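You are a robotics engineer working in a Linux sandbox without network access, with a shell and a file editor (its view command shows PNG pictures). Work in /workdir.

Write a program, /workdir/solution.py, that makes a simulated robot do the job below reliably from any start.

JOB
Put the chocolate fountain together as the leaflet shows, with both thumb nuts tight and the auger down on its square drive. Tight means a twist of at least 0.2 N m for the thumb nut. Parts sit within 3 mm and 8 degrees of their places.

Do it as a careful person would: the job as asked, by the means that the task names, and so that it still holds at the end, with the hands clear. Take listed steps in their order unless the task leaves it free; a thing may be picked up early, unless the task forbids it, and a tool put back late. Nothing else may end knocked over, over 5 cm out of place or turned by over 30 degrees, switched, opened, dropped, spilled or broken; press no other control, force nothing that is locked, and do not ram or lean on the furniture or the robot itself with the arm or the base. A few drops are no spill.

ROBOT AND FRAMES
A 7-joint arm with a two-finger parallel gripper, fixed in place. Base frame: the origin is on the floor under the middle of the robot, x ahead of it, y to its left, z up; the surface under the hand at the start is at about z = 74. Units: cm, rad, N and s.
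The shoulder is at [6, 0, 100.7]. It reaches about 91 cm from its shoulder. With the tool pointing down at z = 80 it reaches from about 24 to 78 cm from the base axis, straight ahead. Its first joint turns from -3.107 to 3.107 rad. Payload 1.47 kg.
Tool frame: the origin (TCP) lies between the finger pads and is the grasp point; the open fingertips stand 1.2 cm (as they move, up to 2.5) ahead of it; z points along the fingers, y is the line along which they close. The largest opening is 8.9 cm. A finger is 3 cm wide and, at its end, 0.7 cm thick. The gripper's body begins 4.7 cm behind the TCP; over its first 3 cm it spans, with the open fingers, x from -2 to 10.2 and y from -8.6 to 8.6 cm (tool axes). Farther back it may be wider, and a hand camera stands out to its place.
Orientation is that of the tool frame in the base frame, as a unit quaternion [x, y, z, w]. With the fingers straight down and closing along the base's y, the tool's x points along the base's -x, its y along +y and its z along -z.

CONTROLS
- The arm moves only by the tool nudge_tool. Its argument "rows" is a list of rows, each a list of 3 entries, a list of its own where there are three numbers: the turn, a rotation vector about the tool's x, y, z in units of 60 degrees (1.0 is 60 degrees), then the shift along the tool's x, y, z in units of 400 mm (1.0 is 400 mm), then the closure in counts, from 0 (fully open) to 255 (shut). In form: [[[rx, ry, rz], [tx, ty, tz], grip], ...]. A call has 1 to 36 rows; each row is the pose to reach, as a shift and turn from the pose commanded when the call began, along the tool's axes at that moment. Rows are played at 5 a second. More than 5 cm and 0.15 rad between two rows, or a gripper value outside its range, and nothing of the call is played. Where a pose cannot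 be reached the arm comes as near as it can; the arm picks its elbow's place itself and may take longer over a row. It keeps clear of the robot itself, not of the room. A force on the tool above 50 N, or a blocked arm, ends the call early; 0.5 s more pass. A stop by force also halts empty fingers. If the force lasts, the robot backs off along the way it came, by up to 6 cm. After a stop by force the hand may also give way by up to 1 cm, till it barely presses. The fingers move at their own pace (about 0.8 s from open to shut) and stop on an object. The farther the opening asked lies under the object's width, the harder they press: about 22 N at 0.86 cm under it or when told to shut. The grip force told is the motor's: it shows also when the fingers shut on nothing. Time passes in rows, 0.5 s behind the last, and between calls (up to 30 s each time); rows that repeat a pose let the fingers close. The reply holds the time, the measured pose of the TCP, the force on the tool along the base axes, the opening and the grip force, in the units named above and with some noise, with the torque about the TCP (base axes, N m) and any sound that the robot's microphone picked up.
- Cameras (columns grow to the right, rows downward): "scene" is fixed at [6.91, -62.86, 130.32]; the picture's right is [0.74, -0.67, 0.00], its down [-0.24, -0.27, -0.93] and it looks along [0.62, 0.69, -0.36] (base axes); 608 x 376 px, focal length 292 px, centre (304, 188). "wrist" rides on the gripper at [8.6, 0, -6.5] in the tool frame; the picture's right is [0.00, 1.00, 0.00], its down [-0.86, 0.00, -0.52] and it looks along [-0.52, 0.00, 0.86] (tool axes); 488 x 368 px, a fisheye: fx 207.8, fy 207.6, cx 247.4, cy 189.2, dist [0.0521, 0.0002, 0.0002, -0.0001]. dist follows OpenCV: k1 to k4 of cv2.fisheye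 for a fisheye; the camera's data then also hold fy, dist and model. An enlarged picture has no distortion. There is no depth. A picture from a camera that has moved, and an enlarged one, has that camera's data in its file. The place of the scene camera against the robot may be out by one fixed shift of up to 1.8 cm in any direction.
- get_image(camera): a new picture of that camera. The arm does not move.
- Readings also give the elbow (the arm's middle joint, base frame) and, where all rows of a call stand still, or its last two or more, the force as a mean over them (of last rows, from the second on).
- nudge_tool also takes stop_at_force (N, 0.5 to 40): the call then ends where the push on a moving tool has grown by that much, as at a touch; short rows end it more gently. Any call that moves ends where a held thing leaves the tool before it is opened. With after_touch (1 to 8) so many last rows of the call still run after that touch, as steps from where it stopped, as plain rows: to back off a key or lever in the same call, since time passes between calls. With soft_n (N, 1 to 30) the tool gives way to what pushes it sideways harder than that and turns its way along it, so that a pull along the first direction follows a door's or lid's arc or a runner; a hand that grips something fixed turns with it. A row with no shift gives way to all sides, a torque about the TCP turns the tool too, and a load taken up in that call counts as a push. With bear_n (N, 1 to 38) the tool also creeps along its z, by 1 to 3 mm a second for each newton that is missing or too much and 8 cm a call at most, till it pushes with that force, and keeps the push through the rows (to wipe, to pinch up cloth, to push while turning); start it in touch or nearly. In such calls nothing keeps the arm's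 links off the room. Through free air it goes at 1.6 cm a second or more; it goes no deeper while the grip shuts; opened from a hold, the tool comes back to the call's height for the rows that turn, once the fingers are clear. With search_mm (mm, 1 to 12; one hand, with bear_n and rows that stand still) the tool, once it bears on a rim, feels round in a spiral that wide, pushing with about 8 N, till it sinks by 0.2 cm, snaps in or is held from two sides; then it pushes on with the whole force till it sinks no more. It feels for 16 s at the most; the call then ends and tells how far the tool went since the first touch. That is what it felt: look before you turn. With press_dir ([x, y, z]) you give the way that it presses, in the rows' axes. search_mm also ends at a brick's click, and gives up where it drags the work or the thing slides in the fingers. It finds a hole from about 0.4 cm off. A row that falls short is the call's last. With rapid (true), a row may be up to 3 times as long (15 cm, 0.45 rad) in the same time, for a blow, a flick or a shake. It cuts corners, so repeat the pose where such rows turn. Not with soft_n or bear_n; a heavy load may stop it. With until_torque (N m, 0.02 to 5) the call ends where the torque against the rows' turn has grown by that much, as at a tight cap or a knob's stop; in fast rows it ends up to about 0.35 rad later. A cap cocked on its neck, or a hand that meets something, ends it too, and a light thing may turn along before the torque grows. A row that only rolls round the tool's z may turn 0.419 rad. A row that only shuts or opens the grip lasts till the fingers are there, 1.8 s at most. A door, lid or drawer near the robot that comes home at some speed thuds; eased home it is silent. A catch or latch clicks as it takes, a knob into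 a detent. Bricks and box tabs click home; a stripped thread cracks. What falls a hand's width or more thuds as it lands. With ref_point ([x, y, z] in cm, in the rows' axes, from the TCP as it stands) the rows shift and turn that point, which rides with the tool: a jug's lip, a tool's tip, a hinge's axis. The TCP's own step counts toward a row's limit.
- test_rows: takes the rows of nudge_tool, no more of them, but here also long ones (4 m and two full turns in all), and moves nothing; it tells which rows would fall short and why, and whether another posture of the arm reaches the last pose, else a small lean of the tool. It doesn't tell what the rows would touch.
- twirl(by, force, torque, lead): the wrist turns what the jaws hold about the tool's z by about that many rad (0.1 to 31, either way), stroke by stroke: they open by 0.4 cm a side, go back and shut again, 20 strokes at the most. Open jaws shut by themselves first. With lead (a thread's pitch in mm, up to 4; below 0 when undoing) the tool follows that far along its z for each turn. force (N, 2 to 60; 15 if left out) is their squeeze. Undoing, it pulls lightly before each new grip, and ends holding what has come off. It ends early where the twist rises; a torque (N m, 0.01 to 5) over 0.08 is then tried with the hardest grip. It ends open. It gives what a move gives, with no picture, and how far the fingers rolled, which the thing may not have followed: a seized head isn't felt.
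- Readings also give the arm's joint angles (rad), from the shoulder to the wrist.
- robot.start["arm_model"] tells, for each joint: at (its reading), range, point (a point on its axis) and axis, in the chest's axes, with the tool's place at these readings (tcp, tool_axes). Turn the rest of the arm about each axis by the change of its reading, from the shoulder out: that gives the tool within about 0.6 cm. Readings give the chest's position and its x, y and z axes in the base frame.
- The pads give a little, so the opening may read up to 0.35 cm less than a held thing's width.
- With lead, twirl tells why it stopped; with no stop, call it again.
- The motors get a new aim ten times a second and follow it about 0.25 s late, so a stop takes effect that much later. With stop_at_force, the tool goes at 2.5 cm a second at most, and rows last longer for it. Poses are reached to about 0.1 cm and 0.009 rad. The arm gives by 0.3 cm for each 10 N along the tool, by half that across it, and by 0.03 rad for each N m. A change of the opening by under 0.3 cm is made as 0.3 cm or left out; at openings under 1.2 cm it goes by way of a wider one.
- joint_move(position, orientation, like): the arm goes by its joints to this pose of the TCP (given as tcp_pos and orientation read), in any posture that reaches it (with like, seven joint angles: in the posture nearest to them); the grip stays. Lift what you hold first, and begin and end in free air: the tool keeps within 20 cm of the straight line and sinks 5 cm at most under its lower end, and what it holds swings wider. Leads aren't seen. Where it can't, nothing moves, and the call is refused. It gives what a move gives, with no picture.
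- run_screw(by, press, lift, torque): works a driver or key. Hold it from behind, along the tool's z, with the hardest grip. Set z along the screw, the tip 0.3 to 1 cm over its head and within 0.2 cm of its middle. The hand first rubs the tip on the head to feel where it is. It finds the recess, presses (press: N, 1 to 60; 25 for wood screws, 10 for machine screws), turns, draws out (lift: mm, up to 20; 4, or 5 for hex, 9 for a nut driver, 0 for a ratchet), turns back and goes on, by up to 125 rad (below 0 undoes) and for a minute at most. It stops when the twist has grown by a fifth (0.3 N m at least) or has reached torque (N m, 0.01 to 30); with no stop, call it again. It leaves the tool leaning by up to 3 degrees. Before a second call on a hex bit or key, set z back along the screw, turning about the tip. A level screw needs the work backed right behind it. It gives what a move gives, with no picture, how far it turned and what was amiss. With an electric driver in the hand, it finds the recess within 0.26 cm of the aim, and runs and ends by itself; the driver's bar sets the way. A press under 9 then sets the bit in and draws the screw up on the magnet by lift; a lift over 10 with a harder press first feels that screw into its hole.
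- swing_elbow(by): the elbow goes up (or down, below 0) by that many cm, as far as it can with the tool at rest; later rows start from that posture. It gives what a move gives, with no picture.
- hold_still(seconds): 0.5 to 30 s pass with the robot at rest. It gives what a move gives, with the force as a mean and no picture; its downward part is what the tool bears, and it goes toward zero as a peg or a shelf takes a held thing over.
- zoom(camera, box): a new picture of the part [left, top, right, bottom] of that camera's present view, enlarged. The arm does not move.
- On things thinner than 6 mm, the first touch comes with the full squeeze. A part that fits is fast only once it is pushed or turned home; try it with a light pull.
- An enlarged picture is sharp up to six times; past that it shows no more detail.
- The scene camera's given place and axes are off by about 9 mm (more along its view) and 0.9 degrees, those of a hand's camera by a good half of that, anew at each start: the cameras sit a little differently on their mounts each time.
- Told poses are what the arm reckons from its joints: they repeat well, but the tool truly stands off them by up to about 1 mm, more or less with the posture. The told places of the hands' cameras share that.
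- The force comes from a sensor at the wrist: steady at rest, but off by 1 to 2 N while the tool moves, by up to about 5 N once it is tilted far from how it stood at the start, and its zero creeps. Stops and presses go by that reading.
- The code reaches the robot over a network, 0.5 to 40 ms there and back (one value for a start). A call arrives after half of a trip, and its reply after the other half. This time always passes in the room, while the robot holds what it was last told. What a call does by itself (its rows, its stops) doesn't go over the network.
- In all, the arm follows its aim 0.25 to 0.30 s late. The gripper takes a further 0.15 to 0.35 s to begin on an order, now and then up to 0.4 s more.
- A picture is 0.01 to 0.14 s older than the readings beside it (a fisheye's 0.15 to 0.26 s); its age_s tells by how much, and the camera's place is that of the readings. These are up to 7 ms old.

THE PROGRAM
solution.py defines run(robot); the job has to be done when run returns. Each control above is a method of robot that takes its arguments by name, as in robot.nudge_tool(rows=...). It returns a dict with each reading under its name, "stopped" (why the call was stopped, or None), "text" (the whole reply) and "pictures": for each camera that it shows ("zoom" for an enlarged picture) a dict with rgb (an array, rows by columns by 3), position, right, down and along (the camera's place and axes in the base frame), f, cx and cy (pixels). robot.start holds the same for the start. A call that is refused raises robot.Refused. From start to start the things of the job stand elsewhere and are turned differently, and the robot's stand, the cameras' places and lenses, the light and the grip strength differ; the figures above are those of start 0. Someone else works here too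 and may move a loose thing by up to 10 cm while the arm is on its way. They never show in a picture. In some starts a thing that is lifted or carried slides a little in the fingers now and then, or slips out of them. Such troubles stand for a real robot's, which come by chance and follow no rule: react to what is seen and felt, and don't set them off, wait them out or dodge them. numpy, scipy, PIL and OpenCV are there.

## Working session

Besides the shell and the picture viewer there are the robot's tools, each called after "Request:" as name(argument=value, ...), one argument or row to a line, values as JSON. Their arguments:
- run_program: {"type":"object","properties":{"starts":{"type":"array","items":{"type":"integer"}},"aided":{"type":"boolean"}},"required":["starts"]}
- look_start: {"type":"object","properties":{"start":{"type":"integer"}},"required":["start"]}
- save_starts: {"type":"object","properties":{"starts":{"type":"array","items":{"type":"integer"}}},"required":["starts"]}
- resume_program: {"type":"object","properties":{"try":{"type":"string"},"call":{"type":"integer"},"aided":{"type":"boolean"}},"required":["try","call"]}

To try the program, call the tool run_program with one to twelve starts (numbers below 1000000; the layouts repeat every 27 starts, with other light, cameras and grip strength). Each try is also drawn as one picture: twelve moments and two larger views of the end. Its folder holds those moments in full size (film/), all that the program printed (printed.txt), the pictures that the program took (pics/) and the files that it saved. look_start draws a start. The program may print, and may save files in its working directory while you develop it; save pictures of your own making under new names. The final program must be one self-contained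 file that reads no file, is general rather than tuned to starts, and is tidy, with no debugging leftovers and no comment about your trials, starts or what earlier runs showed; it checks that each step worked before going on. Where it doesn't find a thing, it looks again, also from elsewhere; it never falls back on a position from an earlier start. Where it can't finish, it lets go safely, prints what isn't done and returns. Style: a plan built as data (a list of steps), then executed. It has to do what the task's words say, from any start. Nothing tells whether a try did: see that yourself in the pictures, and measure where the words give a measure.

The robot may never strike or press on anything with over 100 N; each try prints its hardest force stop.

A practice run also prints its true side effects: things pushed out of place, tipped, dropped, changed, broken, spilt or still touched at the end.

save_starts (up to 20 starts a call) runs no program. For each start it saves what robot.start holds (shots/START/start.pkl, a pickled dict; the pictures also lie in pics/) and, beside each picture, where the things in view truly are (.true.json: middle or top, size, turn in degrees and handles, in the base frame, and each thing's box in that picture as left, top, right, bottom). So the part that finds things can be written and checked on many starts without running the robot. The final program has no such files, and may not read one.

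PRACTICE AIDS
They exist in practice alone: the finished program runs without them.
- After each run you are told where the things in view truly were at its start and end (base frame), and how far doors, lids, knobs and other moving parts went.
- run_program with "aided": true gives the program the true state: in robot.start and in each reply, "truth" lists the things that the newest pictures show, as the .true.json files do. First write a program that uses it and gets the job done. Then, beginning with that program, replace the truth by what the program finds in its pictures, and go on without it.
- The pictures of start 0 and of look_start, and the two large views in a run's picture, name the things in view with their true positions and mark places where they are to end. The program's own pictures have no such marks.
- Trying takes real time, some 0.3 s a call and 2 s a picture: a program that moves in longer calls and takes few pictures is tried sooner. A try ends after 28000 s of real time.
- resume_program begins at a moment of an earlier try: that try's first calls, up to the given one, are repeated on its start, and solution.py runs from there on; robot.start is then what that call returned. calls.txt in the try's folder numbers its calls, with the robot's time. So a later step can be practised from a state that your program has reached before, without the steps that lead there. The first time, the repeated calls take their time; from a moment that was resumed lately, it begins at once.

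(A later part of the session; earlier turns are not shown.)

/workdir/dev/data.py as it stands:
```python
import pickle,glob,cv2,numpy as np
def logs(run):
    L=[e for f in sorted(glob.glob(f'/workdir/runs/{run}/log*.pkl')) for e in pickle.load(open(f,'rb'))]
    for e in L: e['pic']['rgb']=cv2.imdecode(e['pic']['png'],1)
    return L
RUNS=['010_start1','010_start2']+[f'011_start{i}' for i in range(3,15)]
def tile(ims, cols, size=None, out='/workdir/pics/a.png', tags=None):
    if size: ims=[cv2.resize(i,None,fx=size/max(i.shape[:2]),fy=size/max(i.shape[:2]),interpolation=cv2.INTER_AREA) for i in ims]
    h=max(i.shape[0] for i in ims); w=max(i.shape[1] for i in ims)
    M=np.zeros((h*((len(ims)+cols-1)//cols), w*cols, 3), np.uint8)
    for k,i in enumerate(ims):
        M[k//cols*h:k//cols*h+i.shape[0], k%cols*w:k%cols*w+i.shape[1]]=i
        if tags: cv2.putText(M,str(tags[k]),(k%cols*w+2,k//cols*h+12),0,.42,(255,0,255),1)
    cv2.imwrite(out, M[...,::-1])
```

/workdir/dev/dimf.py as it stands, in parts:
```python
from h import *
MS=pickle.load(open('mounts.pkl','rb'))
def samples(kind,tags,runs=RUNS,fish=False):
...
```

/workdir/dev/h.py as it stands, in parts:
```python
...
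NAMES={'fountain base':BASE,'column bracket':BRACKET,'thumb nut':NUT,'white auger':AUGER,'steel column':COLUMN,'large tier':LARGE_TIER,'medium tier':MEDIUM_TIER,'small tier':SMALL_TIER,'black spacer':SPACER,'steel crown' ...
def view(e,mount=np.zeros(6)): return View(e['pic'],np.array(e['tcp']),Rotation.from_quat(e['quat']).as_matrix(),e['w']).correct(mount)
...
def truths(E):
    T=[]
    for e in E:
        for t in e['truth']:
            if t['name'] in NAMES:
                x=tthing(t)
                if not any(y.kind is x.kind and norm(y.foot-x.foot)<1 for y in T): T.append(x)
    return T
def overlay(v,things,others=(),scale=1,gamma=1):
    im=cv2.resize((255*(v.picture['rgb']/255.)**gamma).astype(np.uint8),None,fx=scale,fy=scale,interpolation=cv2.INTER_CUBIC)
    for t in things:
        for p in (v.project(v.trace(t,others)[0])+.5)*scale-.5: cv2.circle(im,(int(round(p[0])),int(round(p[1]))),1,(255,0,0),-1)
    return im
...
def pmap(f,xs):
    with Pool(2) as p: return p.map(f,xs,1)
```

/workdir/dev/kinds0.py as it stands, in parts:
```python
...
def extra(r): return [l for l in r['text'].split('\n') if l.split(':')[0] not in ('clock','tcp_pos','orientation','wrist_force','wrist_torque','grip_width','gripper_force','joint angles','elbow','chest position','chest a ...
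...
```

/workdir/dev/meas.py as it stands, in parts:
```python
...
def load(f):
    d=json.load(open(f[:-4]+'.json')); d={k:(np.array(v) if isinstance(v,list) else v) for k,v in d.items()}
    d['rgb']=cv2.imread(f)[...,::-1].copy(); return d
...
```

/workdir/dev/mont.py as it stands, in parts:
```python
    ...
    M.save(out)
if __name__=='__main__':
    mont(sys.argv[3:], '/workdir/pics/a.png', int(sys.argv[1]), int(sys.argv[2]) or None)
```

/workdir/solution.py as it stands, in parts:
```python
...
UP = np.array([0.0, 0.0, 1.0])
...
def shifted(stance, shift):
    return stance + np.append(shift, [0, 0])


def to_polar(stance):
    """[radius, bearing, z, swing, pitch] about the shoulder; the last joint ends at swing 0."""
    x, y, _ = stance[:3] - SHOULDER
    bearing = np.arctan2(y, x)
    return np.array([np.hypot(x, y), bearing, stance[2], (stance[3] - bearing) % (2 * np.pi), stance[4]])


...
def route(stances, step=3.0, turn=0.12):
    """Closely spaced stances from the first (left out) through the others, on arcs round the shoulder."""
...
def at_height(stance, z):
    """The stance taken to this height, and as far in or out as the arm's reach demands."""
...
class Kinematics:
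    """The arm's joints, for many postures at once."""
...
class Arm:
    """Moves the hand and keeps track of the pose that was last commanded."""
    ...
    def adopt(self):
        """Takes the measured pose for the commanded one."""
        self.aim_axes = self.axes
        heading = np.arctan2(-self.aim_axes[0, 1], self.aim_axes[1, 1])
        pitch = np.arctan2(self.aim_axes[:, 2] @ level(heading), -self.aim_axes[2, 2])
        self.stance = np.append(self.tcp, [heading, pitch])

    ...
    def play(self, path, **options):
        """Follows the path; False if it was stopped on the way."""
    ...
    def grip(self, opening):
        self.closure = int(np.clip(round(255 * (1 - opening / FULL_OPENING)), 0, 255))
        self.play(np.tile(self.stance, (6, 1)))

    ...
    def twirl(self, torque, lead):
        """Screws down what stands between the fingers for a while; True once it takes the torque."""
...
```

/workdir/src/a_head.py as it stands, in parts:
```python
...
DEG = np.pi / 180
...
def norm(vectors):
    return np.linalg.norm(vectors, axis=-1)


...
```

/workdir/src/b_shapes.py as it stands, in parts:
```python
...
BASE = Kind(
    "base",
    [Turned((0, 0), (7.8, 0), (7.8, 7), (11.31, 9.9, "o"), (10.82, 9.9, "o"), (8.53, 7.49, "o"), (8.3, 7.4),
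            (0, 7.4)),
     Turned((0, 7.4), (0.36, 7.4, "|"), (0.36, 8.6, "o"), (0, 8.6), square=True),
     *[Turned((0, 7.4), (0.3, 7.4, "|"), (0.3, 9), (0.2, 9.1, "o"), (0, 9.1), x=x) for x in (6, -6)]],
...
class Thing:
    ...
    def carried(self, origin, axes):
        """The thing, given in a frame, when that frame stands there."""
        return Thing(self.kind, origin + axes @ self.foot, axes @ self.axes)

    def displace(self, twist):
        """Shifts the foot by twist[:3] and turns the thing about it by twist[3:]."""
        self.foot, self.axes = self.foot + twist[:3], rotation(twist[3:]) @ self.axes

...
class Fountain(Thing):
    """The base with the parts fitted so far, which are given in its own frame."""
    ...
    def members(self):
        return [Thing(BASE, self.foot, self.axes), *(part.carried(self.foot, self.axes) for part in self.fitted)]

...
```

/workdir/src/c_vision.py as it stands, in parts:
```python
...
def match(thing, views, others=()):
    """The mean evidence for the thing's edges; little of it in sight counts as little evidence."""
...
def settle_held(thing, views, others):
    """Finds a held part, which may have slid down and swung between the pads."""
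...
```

```bash
cd /workdir && cut -c1-230 runs/012_start2/notes.txt
```

```text
['stopped', 'text', 'taken', 'truth', 'pictures']
found leaflet 0.86 0 
found large tier 0.74 0 [ 0.06  0.03 -0.11] y-0.0 t0
found medium tier 0.78 0 [ 0.1  -0.02 -0.14] y0.0 t0
found small tier 0.73 0 [ 0.02 -0.01 -0.01] y-0.0 t0
found bracket 0.67 0 [-0.02 -0.01  0.05] y-0.2 t0
found auger holder 0.62 0 [-0.01 -0.03  0.06] y0.7 t0
found auger 0.45 0 [-0.09 -0.03  0.09] y6.1 t0
found column 0.64 0 [-0.01 -0.07 -0.01] y-0.0 t0
found trophy 0.75 0 [-0.01  0.01  0.05] y-0.0 t0
found crown 0.70 0 [0.05 0.   0.03] y-0.0 t0
found spacer 0.88 0 [ 0.01 -0.05  0.04] y0.0 t0
found spacer 0.87 0 [ 0.09 -0.02  0.06] y0.0 t0
found thumb nut 0.77 0 [ 0.07 -0.02  0.03] y0.0 t0
found thumb nut 0.69 0 [ 0.03 -0.02  0.03] y0.0 t0
SURVEY [ 0.42  0.17  1.09  0.18  0.03 -0.18] 14 base [-0.07 -0.05  0.14] y0.6 t0
PLAN bracket True 4.80 1.60 [ 68. -20.  78. 187.   0.] [ 61.   2.  85. 158.   0.] 0.00
hover bracket 0.79 [-0.07 -0.08  0.1 ] y-0.2 t0
width -4.70
SETBACK bracket the fingers did not close on it 114.50
cands bracket [([70.0, -16.0, 76.0], 0, 0.56), ([42.0, -26.0, 76.0], 90, 0.32), ([70.0, -16.0, 76.0], 180, 0.32), ([42.0, -26.0, 76.0], 90, 0.31), ([42.0, -25.0, 76.0], 90, 0.31)]
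examined [ 70.  -16.4  75.8] [(0, 0.81), (0, 0.81), (0, 0.22), (90, 0.14), (90, 0.19), (90, 0.14), (90, 0.17), (90, 0.18), (90, 0.14), (180, 0.28), (180, 0.18)]
examined [ 41.6  -26.21  76.4 ] [(90, 0.3), (0, 0.09), (0, 0.08), (90, 0.34), (90, 0.34), (90, 0.31), (90, 0.3), (90, 0.23), (90, 0.33), (180, 0.06), (180, 0.07)]
examined [ 41.8  -32.94  76.4 ] [(90, 0.18), (0, 0.08), (0, 0.08), (90, 0.17), (90, 0.27), (90, 0.27), (90, 0.25), (90, 0.19), (90, 0.19), (180, 0.09), (180, 0.09)]
found bracket 0.81 0 [-0.04 -0.08  0.12] y-0.1 t0
SURVEY [ 0.42  0.17  1.09  0.18  0.03 -0.18] 14 base [-0.06 -0.02  0.16] y0.6 t0
PLAN bracket True 6.10 1.60 [ 66. -14.  78. 145.   0.] [ 61.   2.  85. 118.   0.] 0.00
hover bracket 0.78 [-0.07 -0.04  0.14] y-0.1 t0
width -0.06
measure bracket 0.66 0.53 0.53 moved [-0.11 -0.01  0.02] tilt 0.26 err [-0.14 -0.03  0.1 ] y0.4 t0 guide [-0.09 -0.04  0.09] y0.4 t0
measure bracket 0.65 0.59 0.59 moved [ 0.01 -0.   -0.  ] tilt 0.18 err [-0.07 -0.05  0.18] y0.3 t0 guide [-0.11 -0.02  0.14] y-0.2 t0
left bracket 0.02
done bracket 0.65 [-0.1  -0.01  0.13] y-0.2 t0
FITTED bracket [-0.02  0.    0.01]
PLAN thumb nut True 11.20 1.60 [ 45.   2.  78. 318.  12.] [ 62.   7.  86. 263.  12.] 0.00
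hover thumb nut 0.81 [ 0.12 -0.03  0.05] y0.0 t0
width -0.09
measure thumb nut 0.61 0.57 0.58 moved [ 0.08 -0.06  0.11] tilt 0.40 err [ 0.05 -0.07  0.15] y0.0 t0 guide [-0.09 -0.06 -0.04] y0.1 t0
measure thumb nut 0.60 0.71 0.51 moved [0.02 0.01 0.01] tilt 0.28 err [ 0.03 -0.07  0.14] y0.0 t1 guide [ 0.01 -0.05  0.14] y0.1 t0
left thumb nut -0.03
done thumb nut 0.77 [ 0.05 -0.05  0.12] y0.0 t0
loose thumb nut 0.75 [ 0.1 -0.   0.1] y0.0 t0
twirl None [-0.12 -0.01 -0.34]
SETBACK thumb nut the hand met something on its way down 534.30
STOP None [  3.01   0.18 -25.39] [0.5, -1.2, 0.1] [67.28  7.45 85.61]
SETBACK thumb nut the hand was stopped on its way 535.10
STOP None [  3.     0.19 -25.39] [0.5, -1.2, 0.0] [67.27  7.46 85.61]
SETBACK thumb nut the hand was stopped on its way 535.80
STOP None [  3.     0.19 -25.39] [0.4, -1.2, 0.0] [67.27  7.46 85.61]
SETBACK thumb nut the hand was stopped on its way 536.60
STOP None [  3.     0.19 -25.4 ] [0.4, -1.2, 0.1] [67.27  7.46 85.6 ]
SETBACK thumb nut the hand was stopped on its way 537.30
STOP None [  3.     0.19 -25.39] [0.5, -1.2, 0.0] [67.27  7.46 85.61]
SETBACK thumb nut the hand was stopped on its way 538.10
STOP None [  3.     0.19 -25.39] [0.5, -1.2, 0.0] [67.27  7.46 85.61]
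cpu 341.65
```

```bash
cd /workdir && cut -c1-200 runs/012_start10/notes.txt | grep -v -E "^(found|PLAN|width|twirl)"
```

```text
['stopped', 'text', 'taken', 'truth', 'pictures']
NOZOOM 0 1
SURVEY [ 0.19 -0.07 -0.16  0.01 -0.77  0.64] 14 base [-0.07 -0.08  0.09] y-0.1 t0
hover bracket 0.72 [0.02 0.12 0.11] y0.6 t0
measure bracket 0.79 0.66 0.66 moved [ 0.07 -0.01  0.11] tilt 0.17 err [-0.12  0.02  0.11] y-0.3 t0 guide [-0.08 -0.04  0.06] y0.0 t0
measure bracket 0.81 0.71 0.71 moved [ 0.02 -0.03 -0.  ] tilt 0.11 err [-0.11 -0.02  0.14] y0.2 t0 guide [-0.09 -0.05  0.11] y-0.1 t0
left bracket 0.03
done bracket 0.68 [-0.07 -0.06  0.08] y0.2 t0
FITTED bracket [ 0.05 -0.01 -0.03]
hover thumb nut 0.80 [ 0.02 -0.15  0.01] y0.0 t0
measure thumb nut 0.66 0.53 0.56 moved [-0.    0.03  0.08] tilt 0.22 err [-0.01 -0.17  0.04] y0.0 t0 guide [-0.03 -0.13  0.1 ] y-0.1 t0
measure thumb nut 0.60 0.60 0.52 moved [ 0.04  0.02 -0.  ] tilt 0.32 err [ 0.02 -0.12  0.09] y0.0 t0 guide [-0.02 -0.09  0.14] y-0.2 t0
left thumb nut 0.38
measure thumb nut 0.62 0.66 0.54 moved [ 0.03 -0.01  0.04] tilt 0.34 err [ 0.04 -0.14  0.06] y0.0 t0 guide [ 0.01 -0.13  0.14] y-0.4 t0
BLOCKED [0.01 0.01 0.42]
BEAR {}  [-0.02 -0.06 -0.47] [-4.9, -0.2, 8.7]
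done thumb nut 0.75 [ 0.04 -0.17  0.05] y0.0 t0
loose thumb nut 0.75 [ 0.14 -0.12  0.03] y0.0 t0
tight thumb nut 0.74 [-0.04  0.06  0.1 ] y0.0 t0
FITTED thumb nut [-0.04  0.01  0.01]
hover thumb nut 0.81 [ 0.1  -0.17 -0.03] y0.0 t0
measure thumb nut 0.67 0.60 0.59 moved [ 0.05 -0.    0.07] tilt 0.18 err [-0.   -0.19 -0.01] y0.0 t0 guide [-0.   -0.09  0.07] y0.3 t0
measure thumb nut 0.66 0.63 0.58 moved [-0.04  0.01  0.04] tilt 0.34 err [-0.07 -0.13  0.11] y0.0 t0 guide [-0.04 -0.13  0.13] y0.2 t0
left thumb nut 0.39
measure thumb nut 0.70 0.66 0.60 moved [0.04 0.06 0.01] tilt 0.27 err [ 0.   -0.13  0.13] y0.0 t0 guide [ 0.   -0.09  0.13] y0.5 t0
BLOCKED [0.03 0.03 0.4 ]
BEAR {}  [-0.06  0.04 -0.43] [-4.8, 1.0, 8.9]
done thumb nut 0.69 [ 0.05 -0.11  0.02] y0.0 t0
loose thumb nut 0.76 [-0.07  0.09  0.02] y0.0 t0
tight thumb nut 0.81 [-0.09  0.08  0.05] y-0.0 t0
FITTED thumb nut [-0.06 -0.01 -0.01]
hover auger 0.59 [-0.06 -0.05  0.14] y0.1 t0
measure auger 0.54 0.57 0.68 moved [-0.01  0.05  0.08] tilt 0.54 err [-0.   -0.06  0.1 ] y0.2 t0 guide [ 0.01 -0.02 -0.01] y-0.2 t0
measure auger 0.57 0.59 0.63 moved [-0.03  0.11  0.04] tilt 0.08 err [-0.04 -0.05  0.22] y0.6 t1 guide [-0.03 -0.01  0.09] y0.0 t0
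left auger 0.11
done auger 0.61 [ 0.02 -0.01  0.09] y-0.0 t0
FITTED auger [-0.08 -0.03  0.05]
hover column 0.72 [0.02 0.04 0.1 ] y-0.0 t0
measure column 0.62 0.57 0.58 moved [ 0.07 -0.01  0.1 ] tilt 0.25 err [0.03 0.04 0.16] y-0.0 t0 guide [ 0.05 -0.04  0.03] y-0.4 t0
left column 0.32
measure column 0.68 0.67 0.72 moved [-0.13  0.04 -0.22] tilt 1.56 err [-0.01  0.15  0.12] y-0.0 t0 guide [0.1  0.47 0.13] y0.1 t0
done column 0.59 [-0.06  0.04  0.1 ] y-0.0 t0
FITTED column [-0.03  0.02  0.06]
hover large tier 0.72 [ 0.   -0.05  0.11] y0.0 t0
measure large tier 0.57 0.76 0.72 moved [ 0.   -0.02  0.31] tilt 0.30 err [-0.02 -0.04  0.12] y0.0 t0 guide [-0.02 -0.05  0.05] y-0.0 t0
left large tier 0.10
done large tier 0.56 [ 0.   -0.    0.14] y0.0 t0
FITTED large tier [ 0.01 -0.07  0.  ]
hover spacer 0.82 [0.06 0.02 0.1 ] y-0.0 t0
measure spacer 0.78 0.74 0.68 moved [0.   0.01 0.08] tilt 0.16 err [-0.01  0.08  0.08] y-0.0 t0 guide [-0.02 -0.    0.08] y-0.0 t0
left spacer 0.03
done spacer 0.66 [-0.01  0.03  0.09] y-0.0 t0
FITTED spacer [ 0.04  0.17 -0.05]
hover medium tier 0.73 [-0.05 -0.05  0.13] y0.0 t0
measure medium tier 0.38 0.69 0.68 moved [-0.01  0.08 -1.93] tilt 9.25 err [ 0.04 -0.05 -2.08] y-0.0 t1 guide [ 0.01 -0.01  0.07] y-0.0 t0
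measure medium tier 0.43 0.68 0.64 moved [ 0.17 -0.62  0.28] tilt 0.87 err [ 0.25 -1.03 -1.8 ] y-0.0 t9 guide [-0.01 -0.    0.06] y-0.0 t0
measure medium tier 0.43 0.65 0.61 moved [ 0.03 -0.13 -0.04] tilt 0.53 err [ 0.31 -1.17 -1.81] y-0.0 t9 guide [ 0.01 -0.05  0.05] y-0.0 t0
left medium tier 6.67
measure medium tier 0.38 0.66 0.62 moved [-0.   -0.1  -0.04] tilt 0.47 err [ 0.24 -1.21 -1.93] y-0.0 t15 guide [ 0.01 -0.09 -0.06] y-0.0 t0
BLOCKED [ 0.03 -0.13  6.75]
BEAR {}  [-0.02  0.14 -0.32] [-1.7, -0.1, 6.7]
BLOCKED [ 0.01 -0.02  6.43]
BEAR {'search_mm': 4}  [ 0.71 -0.39 -0.41] [-0.6, 0.8, 3.4]
measure medium tier 0.54 0.69 0.63 moved [ 0.01 -0.89  0.37] tilt 2.41 err [ 0.27 -2.09 -1.59] y-0.0 t16 guide [0.02 0.02 0.05] y-0.0 t0
measure medium tier 0.55 0.69 0.58 moved [ 0.06 -0.39 -0.08] tilt 1.08 err [ 0.27 -2.38 -1.72] y-0.0 t14 guide [ 0.04 -0.04  0.03] y-0.0 t0
left medium tier 7.66
measure medium tier 0.51 0.62 0.67 moved [-0.02 -0.37 -0.45] tilt 3.24 err [ 0.27 -2.74 -2.27] y-0.0 t13 guide [0.02 0.02 0.03] y-0.0 t0
BLOCKED [ 0.11 -0.82  7.45]
BEAR {}  [-0.01  0.15 -0.19] [-0.4, 0.0, 5.3]
BLOCKED [ 0.07 -0.62  4.77]
BEAR {'search_mm': 4}  [ 0.   -0.04 -0.16] [-0.1, 0.1, 2.8]
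measure medium tier 0.21 0.67 0.70 moved [ 0.05 -0.47  0.33] tilt 1.90 err [ 0.29 -2.59 -2.68] y0.0 t66 guide [ 0.01 -0.03  0.07] y-0.0 t0
SETBACK medium tier it is not seen between the fingers 1103.60
STOP stopped in row 11: the force on the tool changed by as much as was asked; the commanded pose now lies on the row's line, as far along as the tool got [-0.12  0.05  1.03] [0.5, 0.3, -1.5] [37.88 2
NOZOOM 0 1
cands medium tier [([41.0, 19.0, 75.0], 0, 0.79), ([41.0, -7.0, 83.0], 0, 0.17), ([36.0, 33.0, 75.0], 0, 0.12), ([45.0, -2.0, 99.0], 0, 0.11), ([45.0, -2.0, 99.0], 0, 0.09)]
examined [41.2 18.6 75.4] [(0, 0.75), (0, 0.75), (0, 0.11)]
examined [41.34 -6.98 82.8 ] [(0, 0.15), (0, 0.2), (0, 0.23)]
examined [35.8 33.  75.4] [(0, 0.06), (0, 0.06), (0, 0.07)]
SURVEY [ 0.19 -0.07 -0.16  0.01 -0.77  0.64] 7 base [-0.06 -0.08  0.15] y0.0 t0
hover medium tier 0.71 [0.03 0.03 0.15] y0.0 t0
measure medium tier 0.63 0.72 0.75 moved [-0.01 -0.08  0.01] tilt 0.51 err [-0.04  0.01  0.16] y-0.0 t0 guide [ 0.03 -0.02  0.09] y-0.0 t0
left medium tier 0.18
done medium tier 0.57 [ 0.04 -0.08  0.1 ] y-0.0 t0
FITTED medium tier [ 0.03 -0.01 -0.  ]
hover spacer 0.84 [-0.01  0.04  0.12] y0.0 t0
measure spacer 0.77 0.72 0.67 moved [0.02 0.1  0.09] tilt 0.34 err [-0.01  0.05  0.13] y0.0 t1 guide [-0.01  0.02  0.08] y-0.0 t0
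left spacer 0.09
done spacer 0.70 [0.01 0.09 0.07] y0.0 t0
FITTED spacer [ 0.03  0.1  -0.05]
hover small tier 0.68 [-0.04  0.01  0.12] y-0.0 t0
measure small tier 0.61 0.76 0.72 moved [-0.01  0.03  0.21] tilt 0.28 err [-0.08 -0.01  0.17] y-0.0 t0 guide [0.   0.07 0.01] y-0.0 t0
left small tier 0.12
done small tier 0.55 [-0.01  0.01  0.1 ] y-0.0 t0
FITTED small tier [ 0.    0.11 -0.01]
hover crown 0.71 [ 0.04 -0.04  0.11] y0.0 t0
measure crown 0.66 0.66 0.67 moved [0.05 0.04 0.25] tilt 0.28 err [ 0.01 -0.03  0.19] y0.0 t0 guide [0.03 0.02 0.13] y-0.0 t0
left crown 0.03
done crown 0.73 [0.08 0.03 0.14] y0.0 t0
FITTED crown [0.06 0.03 0.05]
cpu 318.92
```

```bash
cd /workdir && tail -16 runs/012_start2/calls.txt | cut -c1-420; for s in 3 12; do echo; grep -E "SETBACK|STOP|BLOCKED|BEAR|TOUCH|REFUSED|SURVEY|examined|cands|set down|False|NOZOOM|cpu" runs/012_start$s/notes.txt | cut -c1-220; done; grep -h twirl runs/012_*/notes.txt
```

```text
193 446.6 s nudge_tool
194 448.4 s joint_move
195 450.2 s nudge_tool
196 458.7 s nudge_tool
197 458.7 s get_image
198 458.7 s zoom
199 464.1 s nudge_tool
200 529.0 s twirl
201 530.8 s nudge_tool
202 534.3 s nudge_tool
203 535.1 s nudge_tool
204 535.8 s nudge_tool
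205 536.6 s nudge_tool
206 537.3 s nudge_tool
207 538.1 s nudge_tool
208 538.9 s nudge_tool

SURVEY [ 0.01 -0.06 -0.34  0.43  0.53  0.24] 14 base [-0.01  0.11  0.09] y0.1 t0
cpu 203.82

SURVEY [-0.24  0.14  0.87  0.41  0.25  0.57] 14 base [-0.07  0.02  0.04] y-0.5 t0
STOP stopped in row 6: the held thing left the tool; the commanded pose is now the measured one [-0.02 -0.06  0.04] [0.3, -0.5, 0.3] [ 28.19  56.84 101.83]
SETBACK thumb nut it slipped out of the fingers 436.00
cands thumb nut [([28.0, 57.0, 75.0], 0, 0.67), ([29.0, 57.0, 75.0], 180, 0.63), ([29.0, 57.0, 75.0], 90, 0.52), ([28.0, 57.0, 75.0], 90, 0.44), ([33.0, -47.0, 75.0], 90, 0.19)]
examined [28.4 57.  75. ] [(0, 0.77), (0, 0.77), (0, 0.77), (90, 0.25), (90, 0.21), (180, 0.43), (180, 0.06)]
examined [ 33.3  -46.55  75.25] [(90, 0.16), (0, 0.1), (0, 0.06), (90, 0.15), (90, 0.17), (180, 0.06), (180, 0.08)]
NOZOOM 0 1
NOZOOM 0 1
examined [10.2 -3.4 75. ] [(180, 0.09), (0, 0.11), (0, 0.11), (90, 0.06), (90, 0.22), (180, 0.11), (180, 0.09)]
SURVEY [-0.24  0.14  0.87  0.41  0.25  0.57] 12 base [ 0.04 -0.06  0.04] y-0.1 t0
cpu 246.20
twirl None [-0.1   0.08 -0.27]
twirl the twist at the wrist rose to the torque asked for [-0.16  0.05 -0.21]
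twirl None [ 0.08 -0.05 -0.33]
twirl None [ 0.1  -0.07 -0.34]
twirl the twist at the wrist rose to the torque asked for [ 0.11 -0.08 -0.01]
twirl None [-0.14  0.05 -0.36]
twirl the twist at the wrist rose to the torque asked for [-0.13  0.05 -0.26]
twirl None [-0.13  0.07 -0.32]
twirl the twist at the wrist rose to the torque asked for [-0.14  0.01 -0.21]
twirl None [-0.12 -0.01 -0.34]
twirl None [-0.06 -0.07 -0.37]
twirl the twist at the wrist rose to the torque asked for [-0.03 -0.06 -0.36]
twirl None [-0.06 -0.04 -0.29]
twirl the twist at the wrist rose to the torque asked for [-0.08  0.01 -0.4 ]
```

```bash
cd /workdir && cat src/*.py dev/dbg.py > solution.py && cat >> solution.py <<'EOF'
def run(robot):
    print(robot.start['text'])
    Kinematics.__init__ = lambda s, st: None
    A = Arm(robot)
    print(to_polar(A.stance))
    A.closure = 137
    rows = A.rows(route([A.stance, at_height(A.stance, 111)]))
    print(np.round(rows[0][:2], 3))
    print(robot.test_rows(rows=rows)['text'])
    print(robot.nudge_tool(rows=rows)['text'])
EOF
```

```text
(no output)
```

Request:
resume_program(
  try="012_start2",
  call=202,
  aided=true,
)

```text
start 2: the program ran to its end; ended at 536 s after 2 calls; force stops 0; side effects: none; picture: runs/013_start2/film.png
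truly, at the start (base frame, cm): fountain base middle [67.1, 1.7, 78.9], turned 88.0 degrees; column bracket middle [70.2, -23.8, 75.8], turned -85.0 degrees; white auger middle [79.3, -17.8, 84.5], turned -100.0 degrees; steel column middle [85.2, -8.3, 82.5], turned -46.0 degrees; large tier middle [71.2, 24.0, 75.4], turned -87.0 degrees; black spacer middle [59.4, -16.1, 74.9], turned -110.0 degrees; medium tier middle [55.1, 23.0, 75.4], turned -91.0 degrees; black spacer middle [50.5, -6.4, 74.9], turned -12.0 degrees; small tier middle [56.1, -26.4, 75.4], turned -77.0 degrees; steel crown middle [65.2, 35.7, 75.5], turned -86.0 degrees; thumb nut middle [46.7, 36.2, 75.0], turned -110.0 degrees; thumb nut middle [51.4, 1.7, 75.0], turned 67.0 degrees; silver trophy middle [59.6, -37.4, 78.4], turned -89.0 degrees
truly, at the end (base frame, cm): fountain base middle [67.0, 1.7, 78.9], turned 89.0 degrees; column bracket middle [67.0, 1.6, 83.2], turned -91.0 degrees; white auger middle [79.3, -17.8, 84.5], turned -100.0 degrees; steel column middle [85.2, -8.3, 82.5], turned -46.0 degrees; large tier middle [71.2, 24.0, 75.4], turned -87.0 degrees; black spacer middle [59.4, -16.1, 74.9], turned -110.0 degrees; medium tier middle [55.1, 23.0, 75.4], turned -91.0 degrees; black spacer middle [50.5, -6.4, 74.9], turned -12.0 degrees; small tier middle [56.1, -26.4, 75.4], turned -77.0 degrees; steel crown middle [65.2, 35.7, 75.5], turned -86.0 degrees; thumb nut middle [46.7, 36.2, 75.0], turned -110.0 degrees; thumb nut middle [67.2, 7.7, 83.2], turned -106.0 degrees; fountain leaflet middle [92.7, 18.5, 87.3], turned -87.0 degrees; auger holder middle [79.3, -17.8, 75.5], turned -100.0 degrees
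clock: 534.3
tcp_pos: [67.21, 7.45, 85.35]
orientation: [0.199, 0.98, -0.001, 0.002]
wrist_force: [0.4, -1.0, 0.3]
wrist_torque: [0.12, 0.05, 0.01]
grip_width: 4.09
gripper_force: 0.0
joint angles: [0.962, 1.347, -1.574, 1.445, 1.347, 1.597, 3.056]
elbow: [26.7, 20.4, 107.2]
out of reach, approached as far as the arm can: row 15 (row 15: joint 7 at its end (1 is at the shoulder); short by 0.1 cm and 0.052 rad)
joints allow a turn about the tool's z of: [0.0, -6.283]
chest position: [0.01, 0.01, 100.69]
chest axes: [[1.0, 0.0002, 0.0], [-0.0002, 1.0, 0.0], [0.0, 0.0, 1.0]]
stopped in row 15: the force on the tool changed by as much as was asked; the commanded pose now lies on the row's line, as far along as the tool got
[61.66  0.12 85.35  5.76  0.  ]
[[-0.   -0.    0.  ]
 [ 0.01 -0.   -0.07]]
would fall short: row 6, 7, 8, 9 (row 6: joint 7 at its end (1 is at the shoulder); short by 2.0 cm and 0.0 rad; another posture of the arm reaches the last pose)
clock: 536.1
tcp_pos: [65.41, 7.35, 100.56]
orientation: [0.199, 0.98, -0.002, 0.003]
wrist_force: [0.6, -0.9, 0.4]
wrist_torque: [0.14, 0.08, -0.01]
grip_width: 4.09
gripper_force: 0.1
joint angles: [0.84, 1.384, -2.039, 1.264, 1.52, 2.061, 3.061]
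elbow: [28.4, 17.99, 108.49]
out of reach, approached as far as the arm can: row 6 (row 6: joint 7 at its end (1 is at the shoulder); short by 2.0 cm and 0.0 rad)
joints allow a turn about the tool's z of: [0.0, -6.109]
chest position: [0.01, 0.0, 100.69]
chest axes: [[1.0, 0.0, 0.0], [0.0, 1.0, 0.0], [0.0, 0.0, 1.0]]
```

```bash
cd /workdir && cat src/*.py dev/dbg.py > solution.py && cat >> solution.py <<'EOF'
def run(robot):
    Kinematics.__init__ = lambda s, st: None
    A = Arm(robot)
    def show(t, r):
        A.reply = r; A.adopt(); print(t, to_polar(A.stance), r['joint angles'], r['elbow'], extra(r))
    show('start', robot.start)
    show('twirl', robot.twirl(by=3, force=15, torque=.3, lead=1))
    show('twirl', robot.twirl(by=3, force=15, torque=.3, lead=1))
    A.grip(4.1)
    show('elbow', robot.swing_elbow(by=30))
    A.play(route([A.stance, shifted(A.stance, 7*UP)])); show('up', A.reply)
    show('twirl', robot.twirl(by=6, force=15, torque=.3, lead=1))
EOF
```

```text
(no output)
```

Request:
resume_program(
  try="012_start2",
  call=199,
  aided=true,
)

```text
start 2: the program crashed; ended at 464 s after 0 calls; force stops 0; side effects: none; picture: runs/014_start2/film.png
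truly, at the start (base frame, cm): fountain base middle [67.1, 1.7, 78.9], turned 88.0 degrees; column bracket middle [70.2, -23.8, 75.8], turned -85.0 degrees; white auger middle [79.3, -17.8, 84.5], turned -100.0 degrees; steel column middle [85.2, -8.3, 82.5], turned -46.0 degrees; large tier middle [71.2, 24.0, 75.4], turned -87.0 degrees; black spacer middle [59.4, -16.1, 74.9], turned -110.0 degrees; medium tier middle [55.1, 23.0, 75.4], turned -91.0 degrees; black spacer middle [50.5, -6.4, 74.9], turned -12.0 degrees; small tier middle [56.1, -26.4, 75.4], turned -77.0 degrees; steel crown middle [65.2, 35.7, 75.5], turned -86.0 degrees; thumb nut middle [46.7, 36.2, 75.0], turned -110.0 degrees; thumb nut middle [51.4, 1.7, 75.0], turned 67.0 degrees; silver trophy middle [59.6, -37.4, 78.4], turned -89.0 degrees
truly, at the end (base frame, cm): fountain base middle [67.0, 1.7, 78.9], turned 89.0 degrees; column bracket middle [67.1, 1.7, 83.2], turned -92.0 degrees; white auger middle [79.3, -17.8, 84.5], turned -100.0 degrees; steel column middle [85.2, -8.3, 82.5], turned -46.0 degrees; large tier middle [71.2, 24.0, 75.4], turned -87.0 degrees; black spacer middle [59.4, -16.1, 74.9], turned -110.0 degrees; medium tier middle [55.1, 23.0, 75.4], turned -91.0 degrees; black spacer middle [50.5, -6.4, 74.9], turned -12.0 degrees; small tier middle [56.1, -26.4, 75.4], turned -77.0 degrees; steel crown middle [65.2, 35.7, 75.5], turned -86.0 degrees; thumb nut middle [46.7, 36.2, 75.0], turned -110.0 degrees; thumb nut middle [67.2, 7.7, 83.5], turned 23.0 degrees; fountain leaflet middle [92.7, 18.5, 87.3], turned -87.0 degrees; auger holder middle [79.3, -17.8, 75.5], turned -100.0 degrees
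Traceback (most recent call last):
  File "solution.py", line 1556, in run
    show('start', robot.start)
    ~~~~^^^^^^^^^^^^^^^^^^^^^^
  File "solution.py", line 1555, in show
    A.reply = r; A.adopt(); print(t, to_polar(A.stance), r['joint angles'], r['elbow'], extra(r))
                                                                                        ^^^^^
NameError: name 'extra' is not defined
```

```bash
cd /workdir && cat >> dev/dbg.py <<'EOF'
def extra(r): return [l for l in r['text'].split('\n') if l.split(':')[0] not in ('clock','tcp_pos','orientation','wrist_force','wrist_torque','grip_width','gripper_force','joint angles','elbow','chest position','chest axes','mean force',"joints allow a turn about the tool's z of")]
EOF
tail -1 dev/dbg.py >> solution.py
```

```text
(no output)
```

Request:
resume_program(
  try="012_start2",
  call=199,
  aided=true,
)

```text
start 2: the program ran to its end; ended at 497 s after 6 calls; force stops 0; side effects: none; picture: runs/015_start2/film.png
truly, at the start (base frame, cm): fountain base middle [67.1, 1.7, 78.9], turned 88.0 degrees; column bracket middle [70.2, -23.8, 75.8], turned -85.0 degrees; white auger middle [79.3, -17.8, 84.5], turned -100.0 degrees; steel column middle [85.2, -8.3, 82.5], turned -46.0 degrees; large tier middle [71.2, 24.0, 75.4], turned -87.0 degrees; black spacer middle [59.4, -16.1, 74.9], turned -110.0 degrees; medium tier middle [55.1, 23.0, 75.4], turned -91.0 degrees; black spacer middle [50.5, -6.4, 74.9], turned -12.0 degrees; small tier middle [56.1, -26.4, 75.4], turned -77.0 degrees; steel crown middle [65.2, 35.7, 75.5], turned -86.0 degrees; thumb nut middle [46.7, 36.2, 75.0], turned -110.0 degrees; thumb nut middle [51.4, 1.7, 75.0], turned 67.0 degrees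; silver trophy middle [59.6, -37.4, 78.4], turned -89.0 degrees
truly, at the end (base frame, cm): fountain base middle [67.0, 1.7, 78.9], turned 89.0 degrees; column bracket middle [67.1, 1.7, 83.2], turned -92.0 degrees; white auger middle [79.3, -17.8, 84.5], turned -100.0 degrees; steel column middle [85.2, -8.3, 82.5], turned -46.0 degrees; large tier middle [71.2, 24.0, 75.4], turned -87.0 degrees; black spacer middle [59.4, -16.1, 74.9], turned -110.0 degrees; medium tier middle [55.1, 23.0, 75.4], turned -91.0 degrees; black spacer middle [50.5, -6.4, 74.9], turned -12.0 degrees; small tier middle [56.1, -26.4, 75.4], turned -77.0 degrees; steel crown middle [65.2, 35.7, 75.5], turned -86.0 degrees; thumb nut middle [46.7, 36.2, 75.0], turned -110.0 degrees; thumb nut middle [67.2, 7.7, 83.4], turned 40.0 degrees; fountain leaflet middle [92.7, 18.5, 87.3], turned -87.0 degrees; auger holder middle [79.3, -17.8, 75.5], turned -100.0 degrees
start [61.77  0.12 85.47  5.41 -0.  ] [0.089, 0.609, 0.045, 1.52, -0.033, 1.014, -2.246] [27.0, 2.1, 121.7] []
twirl [61.6   0.13 85.51  2.41 -0.  ] [0.36, 0.62, -0.3, 1.534, 0.202, 1.016, 0.614] [26.29, 5.98, 121.7] ['fingers rolled: 3.002', 'strokes: 2']
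twirl [61.69  0.13 85.48  1.5  -0.  ] [0.447, 0.646, -0.417, 1.52, 0.284, 1.037, 1.475] [26.29, 7.31, 121.19] ['fingers rolled: 3.002', 'strokes: 3']
elbow [61.67  0.13 85.46  1.5  -0.  ] [0.215, 0.607, -0.113, 1.529, 0.073, 1.011, 1.599] [26.59, 3.9, 121.8] ['out of reach, approached as far as the arm can: row 1']
up [61.63  0.13 92.44  1.5  -0.  ] [0.218, 0.539, -0.122, 1.431, 0.066, 1.176, 1.604] [25.21, 3.59, 123.2] []
twirl [61.64  0.13 92.47  1.5  -0.  ] [0.218, 0.539, -0.122, 1.431, 0.066, 1.176, 1.604] [25.21, 3.59, 123.2] ['fingers rolled: 0.0', 'strokes: 0', 'stopped: the jaws are shut, and hold nothing']
```

```bash
cd /workdir/dev && cat >> h.py <<'EOF'
KN={k.name:k for k in NAMES.values()}
def groups(run,prefix=''):
    """consecutive log entries with one tag"""
    G=[]
    for e in logs(run):
        if G and G[-1][0]['n']==e['n']: G[-1].append(e)
        else: G.append([e])
    return [g for g in G if g[0]['tag'].startswith(prefix)]
def state(g):
    e=g[0]; V=[view(x,g[-1]['mount']) for x in g]
    F=Fountain(BASE,e['known'][0][1].copy(),e['known'][0][2],[Thing(KN[n],f,a) for n,f,a in e['fitted']]); L=[Thing(KN[n],f.copy(),a) for n,f,a in e['known'][1:]]
    p=e['hold'] and Thing(KN[e['hold'][0]],*e['hold'][1:]).carried(V[0].tcp,V[0].tool)
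    return V,F,L,p
EOF
cat > u1.py <<'EOF'
from h import *
g=groups('012_start10','measure medium')[0]; V,F,L,p=state(g); M=F.members()
t=[t for t in g[0]['truth'] if t['name']=='medium tier'][0]; print(t['centre'],t['tilt'],p.middle,match(p,V,M),[match(p,[v],M) for v in V])
q=replace(p); print(settle_held(q,V,M),[match(q,[v],M) for v in V])
tile([overlay(v,[x],M) for x in (p,q) for v in V],3,520)
EOF
python u1.py
```

```text
[45.1, -2.1, 109.7] 1 [ 45.109  -2.011 109.567] -0.11439703736934405 [np.float64(-0.0962790799790793), np.float64(-0.11475276849658114), np.float64(-0.10600639767988577), 0.0]
0.37718982432684733 [np.float64(0.3762418604902951), np.float64(0.3327692323601742), np.float64(0.3477114774555714), 0.0]
```

View /workdir/pics/a.png

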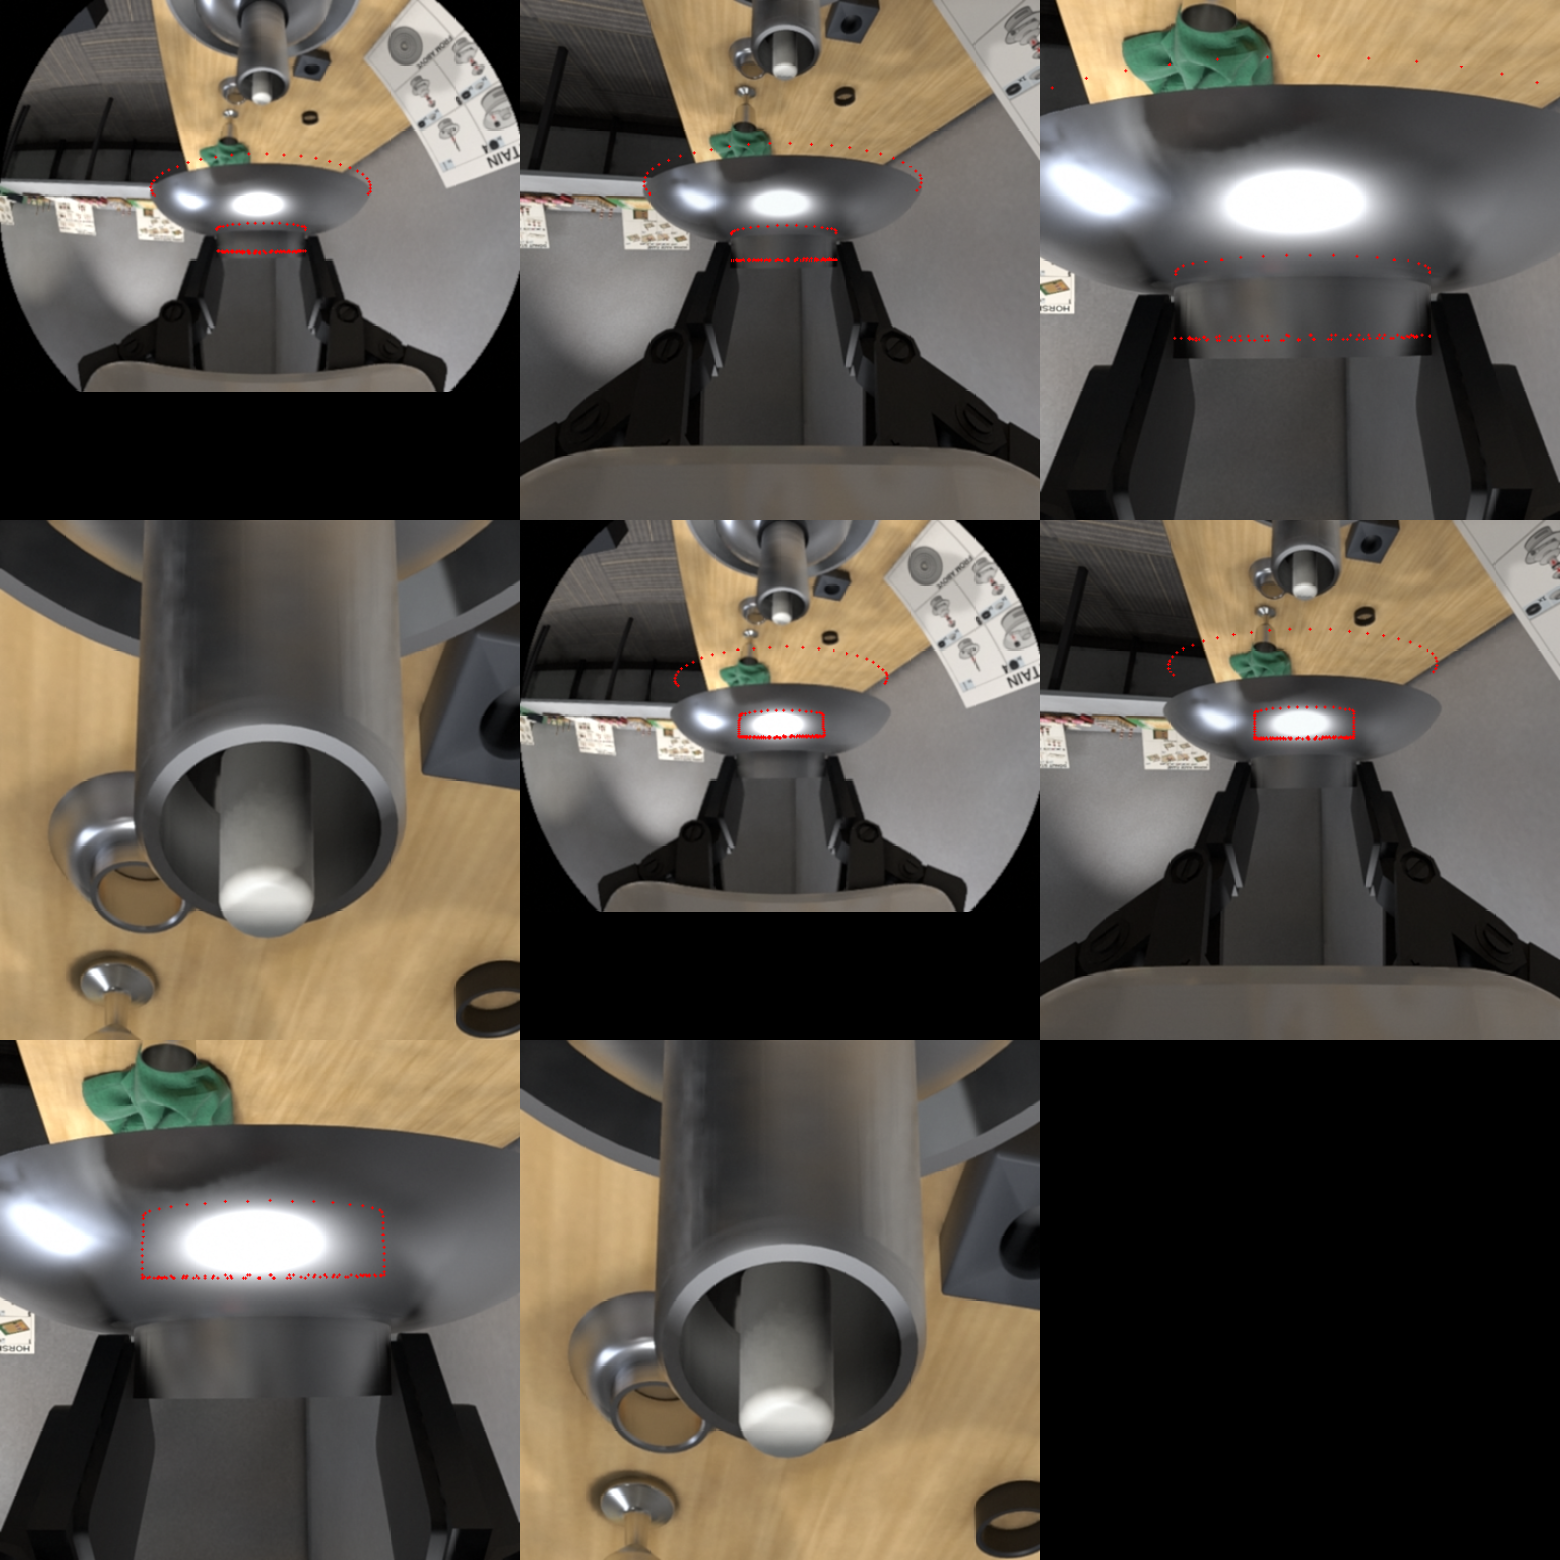

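```bash
cd /workdir && cat > dev/ed.py <<'EOF'
def sub(f,a,b):
    f='/workdir/'+f; s=open(f).read(); assert s.count(a)==1,(f,a,s.count(a)); open(f,'w').write(s.replace(a,b))
EOF
cd dev && cat > u2.py <<'EOF'
from h import *
# held fits from perturbed priors; reference is the truth
MS=pickle.load(open('mounts.pkl','rb'))
def cases(r):
    if r<'012':
        L=logs(r)
        for i,e in enumerate(L):
            if e['tag'].startswith('over') and i+2<len(L) and L[i+1]['tag'].startswith('held'):
                E=[e]+[x for x in L[i+1:i+4] if x['tag'].split()[0] in('held','target','heldall')]; k=NAMES[e['tag'][5:]]; T=truths(E)
                P=sorted([t for t in T if t.kind is k],key=lambda t:norm(t.foot-e['tcp']))
                if P: yield [view(x,MS[r]) for x in E],P[0],[t for t in T if t is not P[0]]
    else:
        for g in groups(r,'measure'):
            V,F,L,p=state(g); P=sorted([t for t in truths(g) if t.kind is p.kind],key=lambda t:norm(t.foot-p.foot))
            if P and P[0].ttilt<4: yield V,P[0],F.members()
def one(r):
    out=[]
    for i,(V,t,O) in enumerate(cases(r)):
        rs=np.random.RandomState(i+int(r[9:])*20); k=t.kind; p=replace(t); p.foot=p.foot+rs.uniform(-.2,.7*min(3,k.height-k.grip.depth))*UP
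        across=V[0].tool[:,1]; pivot=V[0].tcp+1.5*V[0].tool[:,2]; a=rs.randn()*(1 if k.height>9 else 2.5)*DEG; p.displace(a*np.append(np.cross(across,p.foot-pivot),across))
        t0=time.time(); m=settle_held(p,V,O); d=p.middle-t.middle; h=np.cross(across,UP)
        out.append((k.name,r[4:]+f'/{i}',d@h,d@across,d[2],p.tilt/DEG-t.ttilt,m,time.time()-t0))
    return out
if __name__=='__main__':
    O=sum(pmap(one,RUNS+[f'012_start{i}' for i in (2,3,10,12)]),[]); np.set_printoptions(precision=2)
    for k in dict.fromkeys(o[0] for o in O):
        S=[o for o in O if o[0]==k]; A=np.array([o[2:] for o in S]); bad=(norm(A[:,:3]-[0,0,.1])>.45)|(A[:,3]>3)
        G=A[~bad]; print(f'{k:11} n{len(A)} mean',G[:,:3].mean(0),'sd',G[:,:4].std(0),f'm {G[:,4].min():.2f} {np.median(G[:,4]):.2f} t {A[:,5].mean():.1f}',[(s[1],np.round(s[2:7],1).tolist()) for s,b in zip(S,bad) if b])
EOF
python u2.py
```

```text
bracket     n21 mean [0.1  0.02 0.06] sd [0.1  0.07 0.1  0.63] m 0.42 0.64 t 0.6 [('start6/0', [0.1, 0.0, 0.4, 11.8, 0.3]), ('start7/0', [0.2, -0.1, 0.1, 4.7, 0.5]), ('start9/0', [0.4, -0.1, -0.2, 2.0, 0.3]), ('start14/0', [0.2, -0.1, -0.1, 3.1, 0.6]), ('start10/0', [0.1, -0.1, -0.1, 3.3, 0.6]), ('start12/0', [-0.1, -0.2, 0.4, 3.2, 0.5])]
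thumb nut   n42 mean [ 0.08 -0.01  0.05] sd [0.08 0.05 0.06 0.68] m 0.52 0.62 t 0.3 []
auger       n20 mean [-0.07 -0.02  0.1 ] sd [0.12 0.08 0.09 0.51] m 0.38 0.58 t 1.0 []
column      n17 mean [ 0.03 -0.02  0.07] sd [0.06 0.04 0.08 0.42] m 0.62 0.68 t 0.6 [('start1/4', [-0.3, -0.1, 0.6, -0.3, 0.4]), ('start2/4', [0.6, -0.0, -1.1, 2.2, 0.4]), ('start11/4', [-0.2, 0.1, 0.3, 3.6, 0.4])]
large tier  n15 mean [ 0.02 -0.04  0.13] sd [0.06 0.03 0.11 0.32] m 0.56 0.65 t 0.2 []
spacer      n27 mean [ 0.04 -0.01  0.08] sd [0.06 0.05 0.07 0.69] m 0.65 0.79 t 0.2 [('start4/8', [0.1, -0.0, -0.3, 9.7, 0.5])]
medium tier n16 mean [ 0.01 -0.02  0.15] sd [0.07 0.03 0.11 0.4 ] m 0.53 0.60 t 0.2 [('start2/7', [0.3, 0.0, -1.7, 0.9, 0.2]), ('start10/14', [0.3, -0.0, -1.8, 2.2, 0.3])]
small tier  n13 mean [-0.02 -0.02  0.11] sd [0.08 0.05 0.05 0.28] m 0.44 0.54 t 0.2 []
crown       n12 mean [-0.02 -0.01  0.07] sd [0.08 0.04 0.08 0.7 ] m 0.44 0.55 t 0.3 []
```

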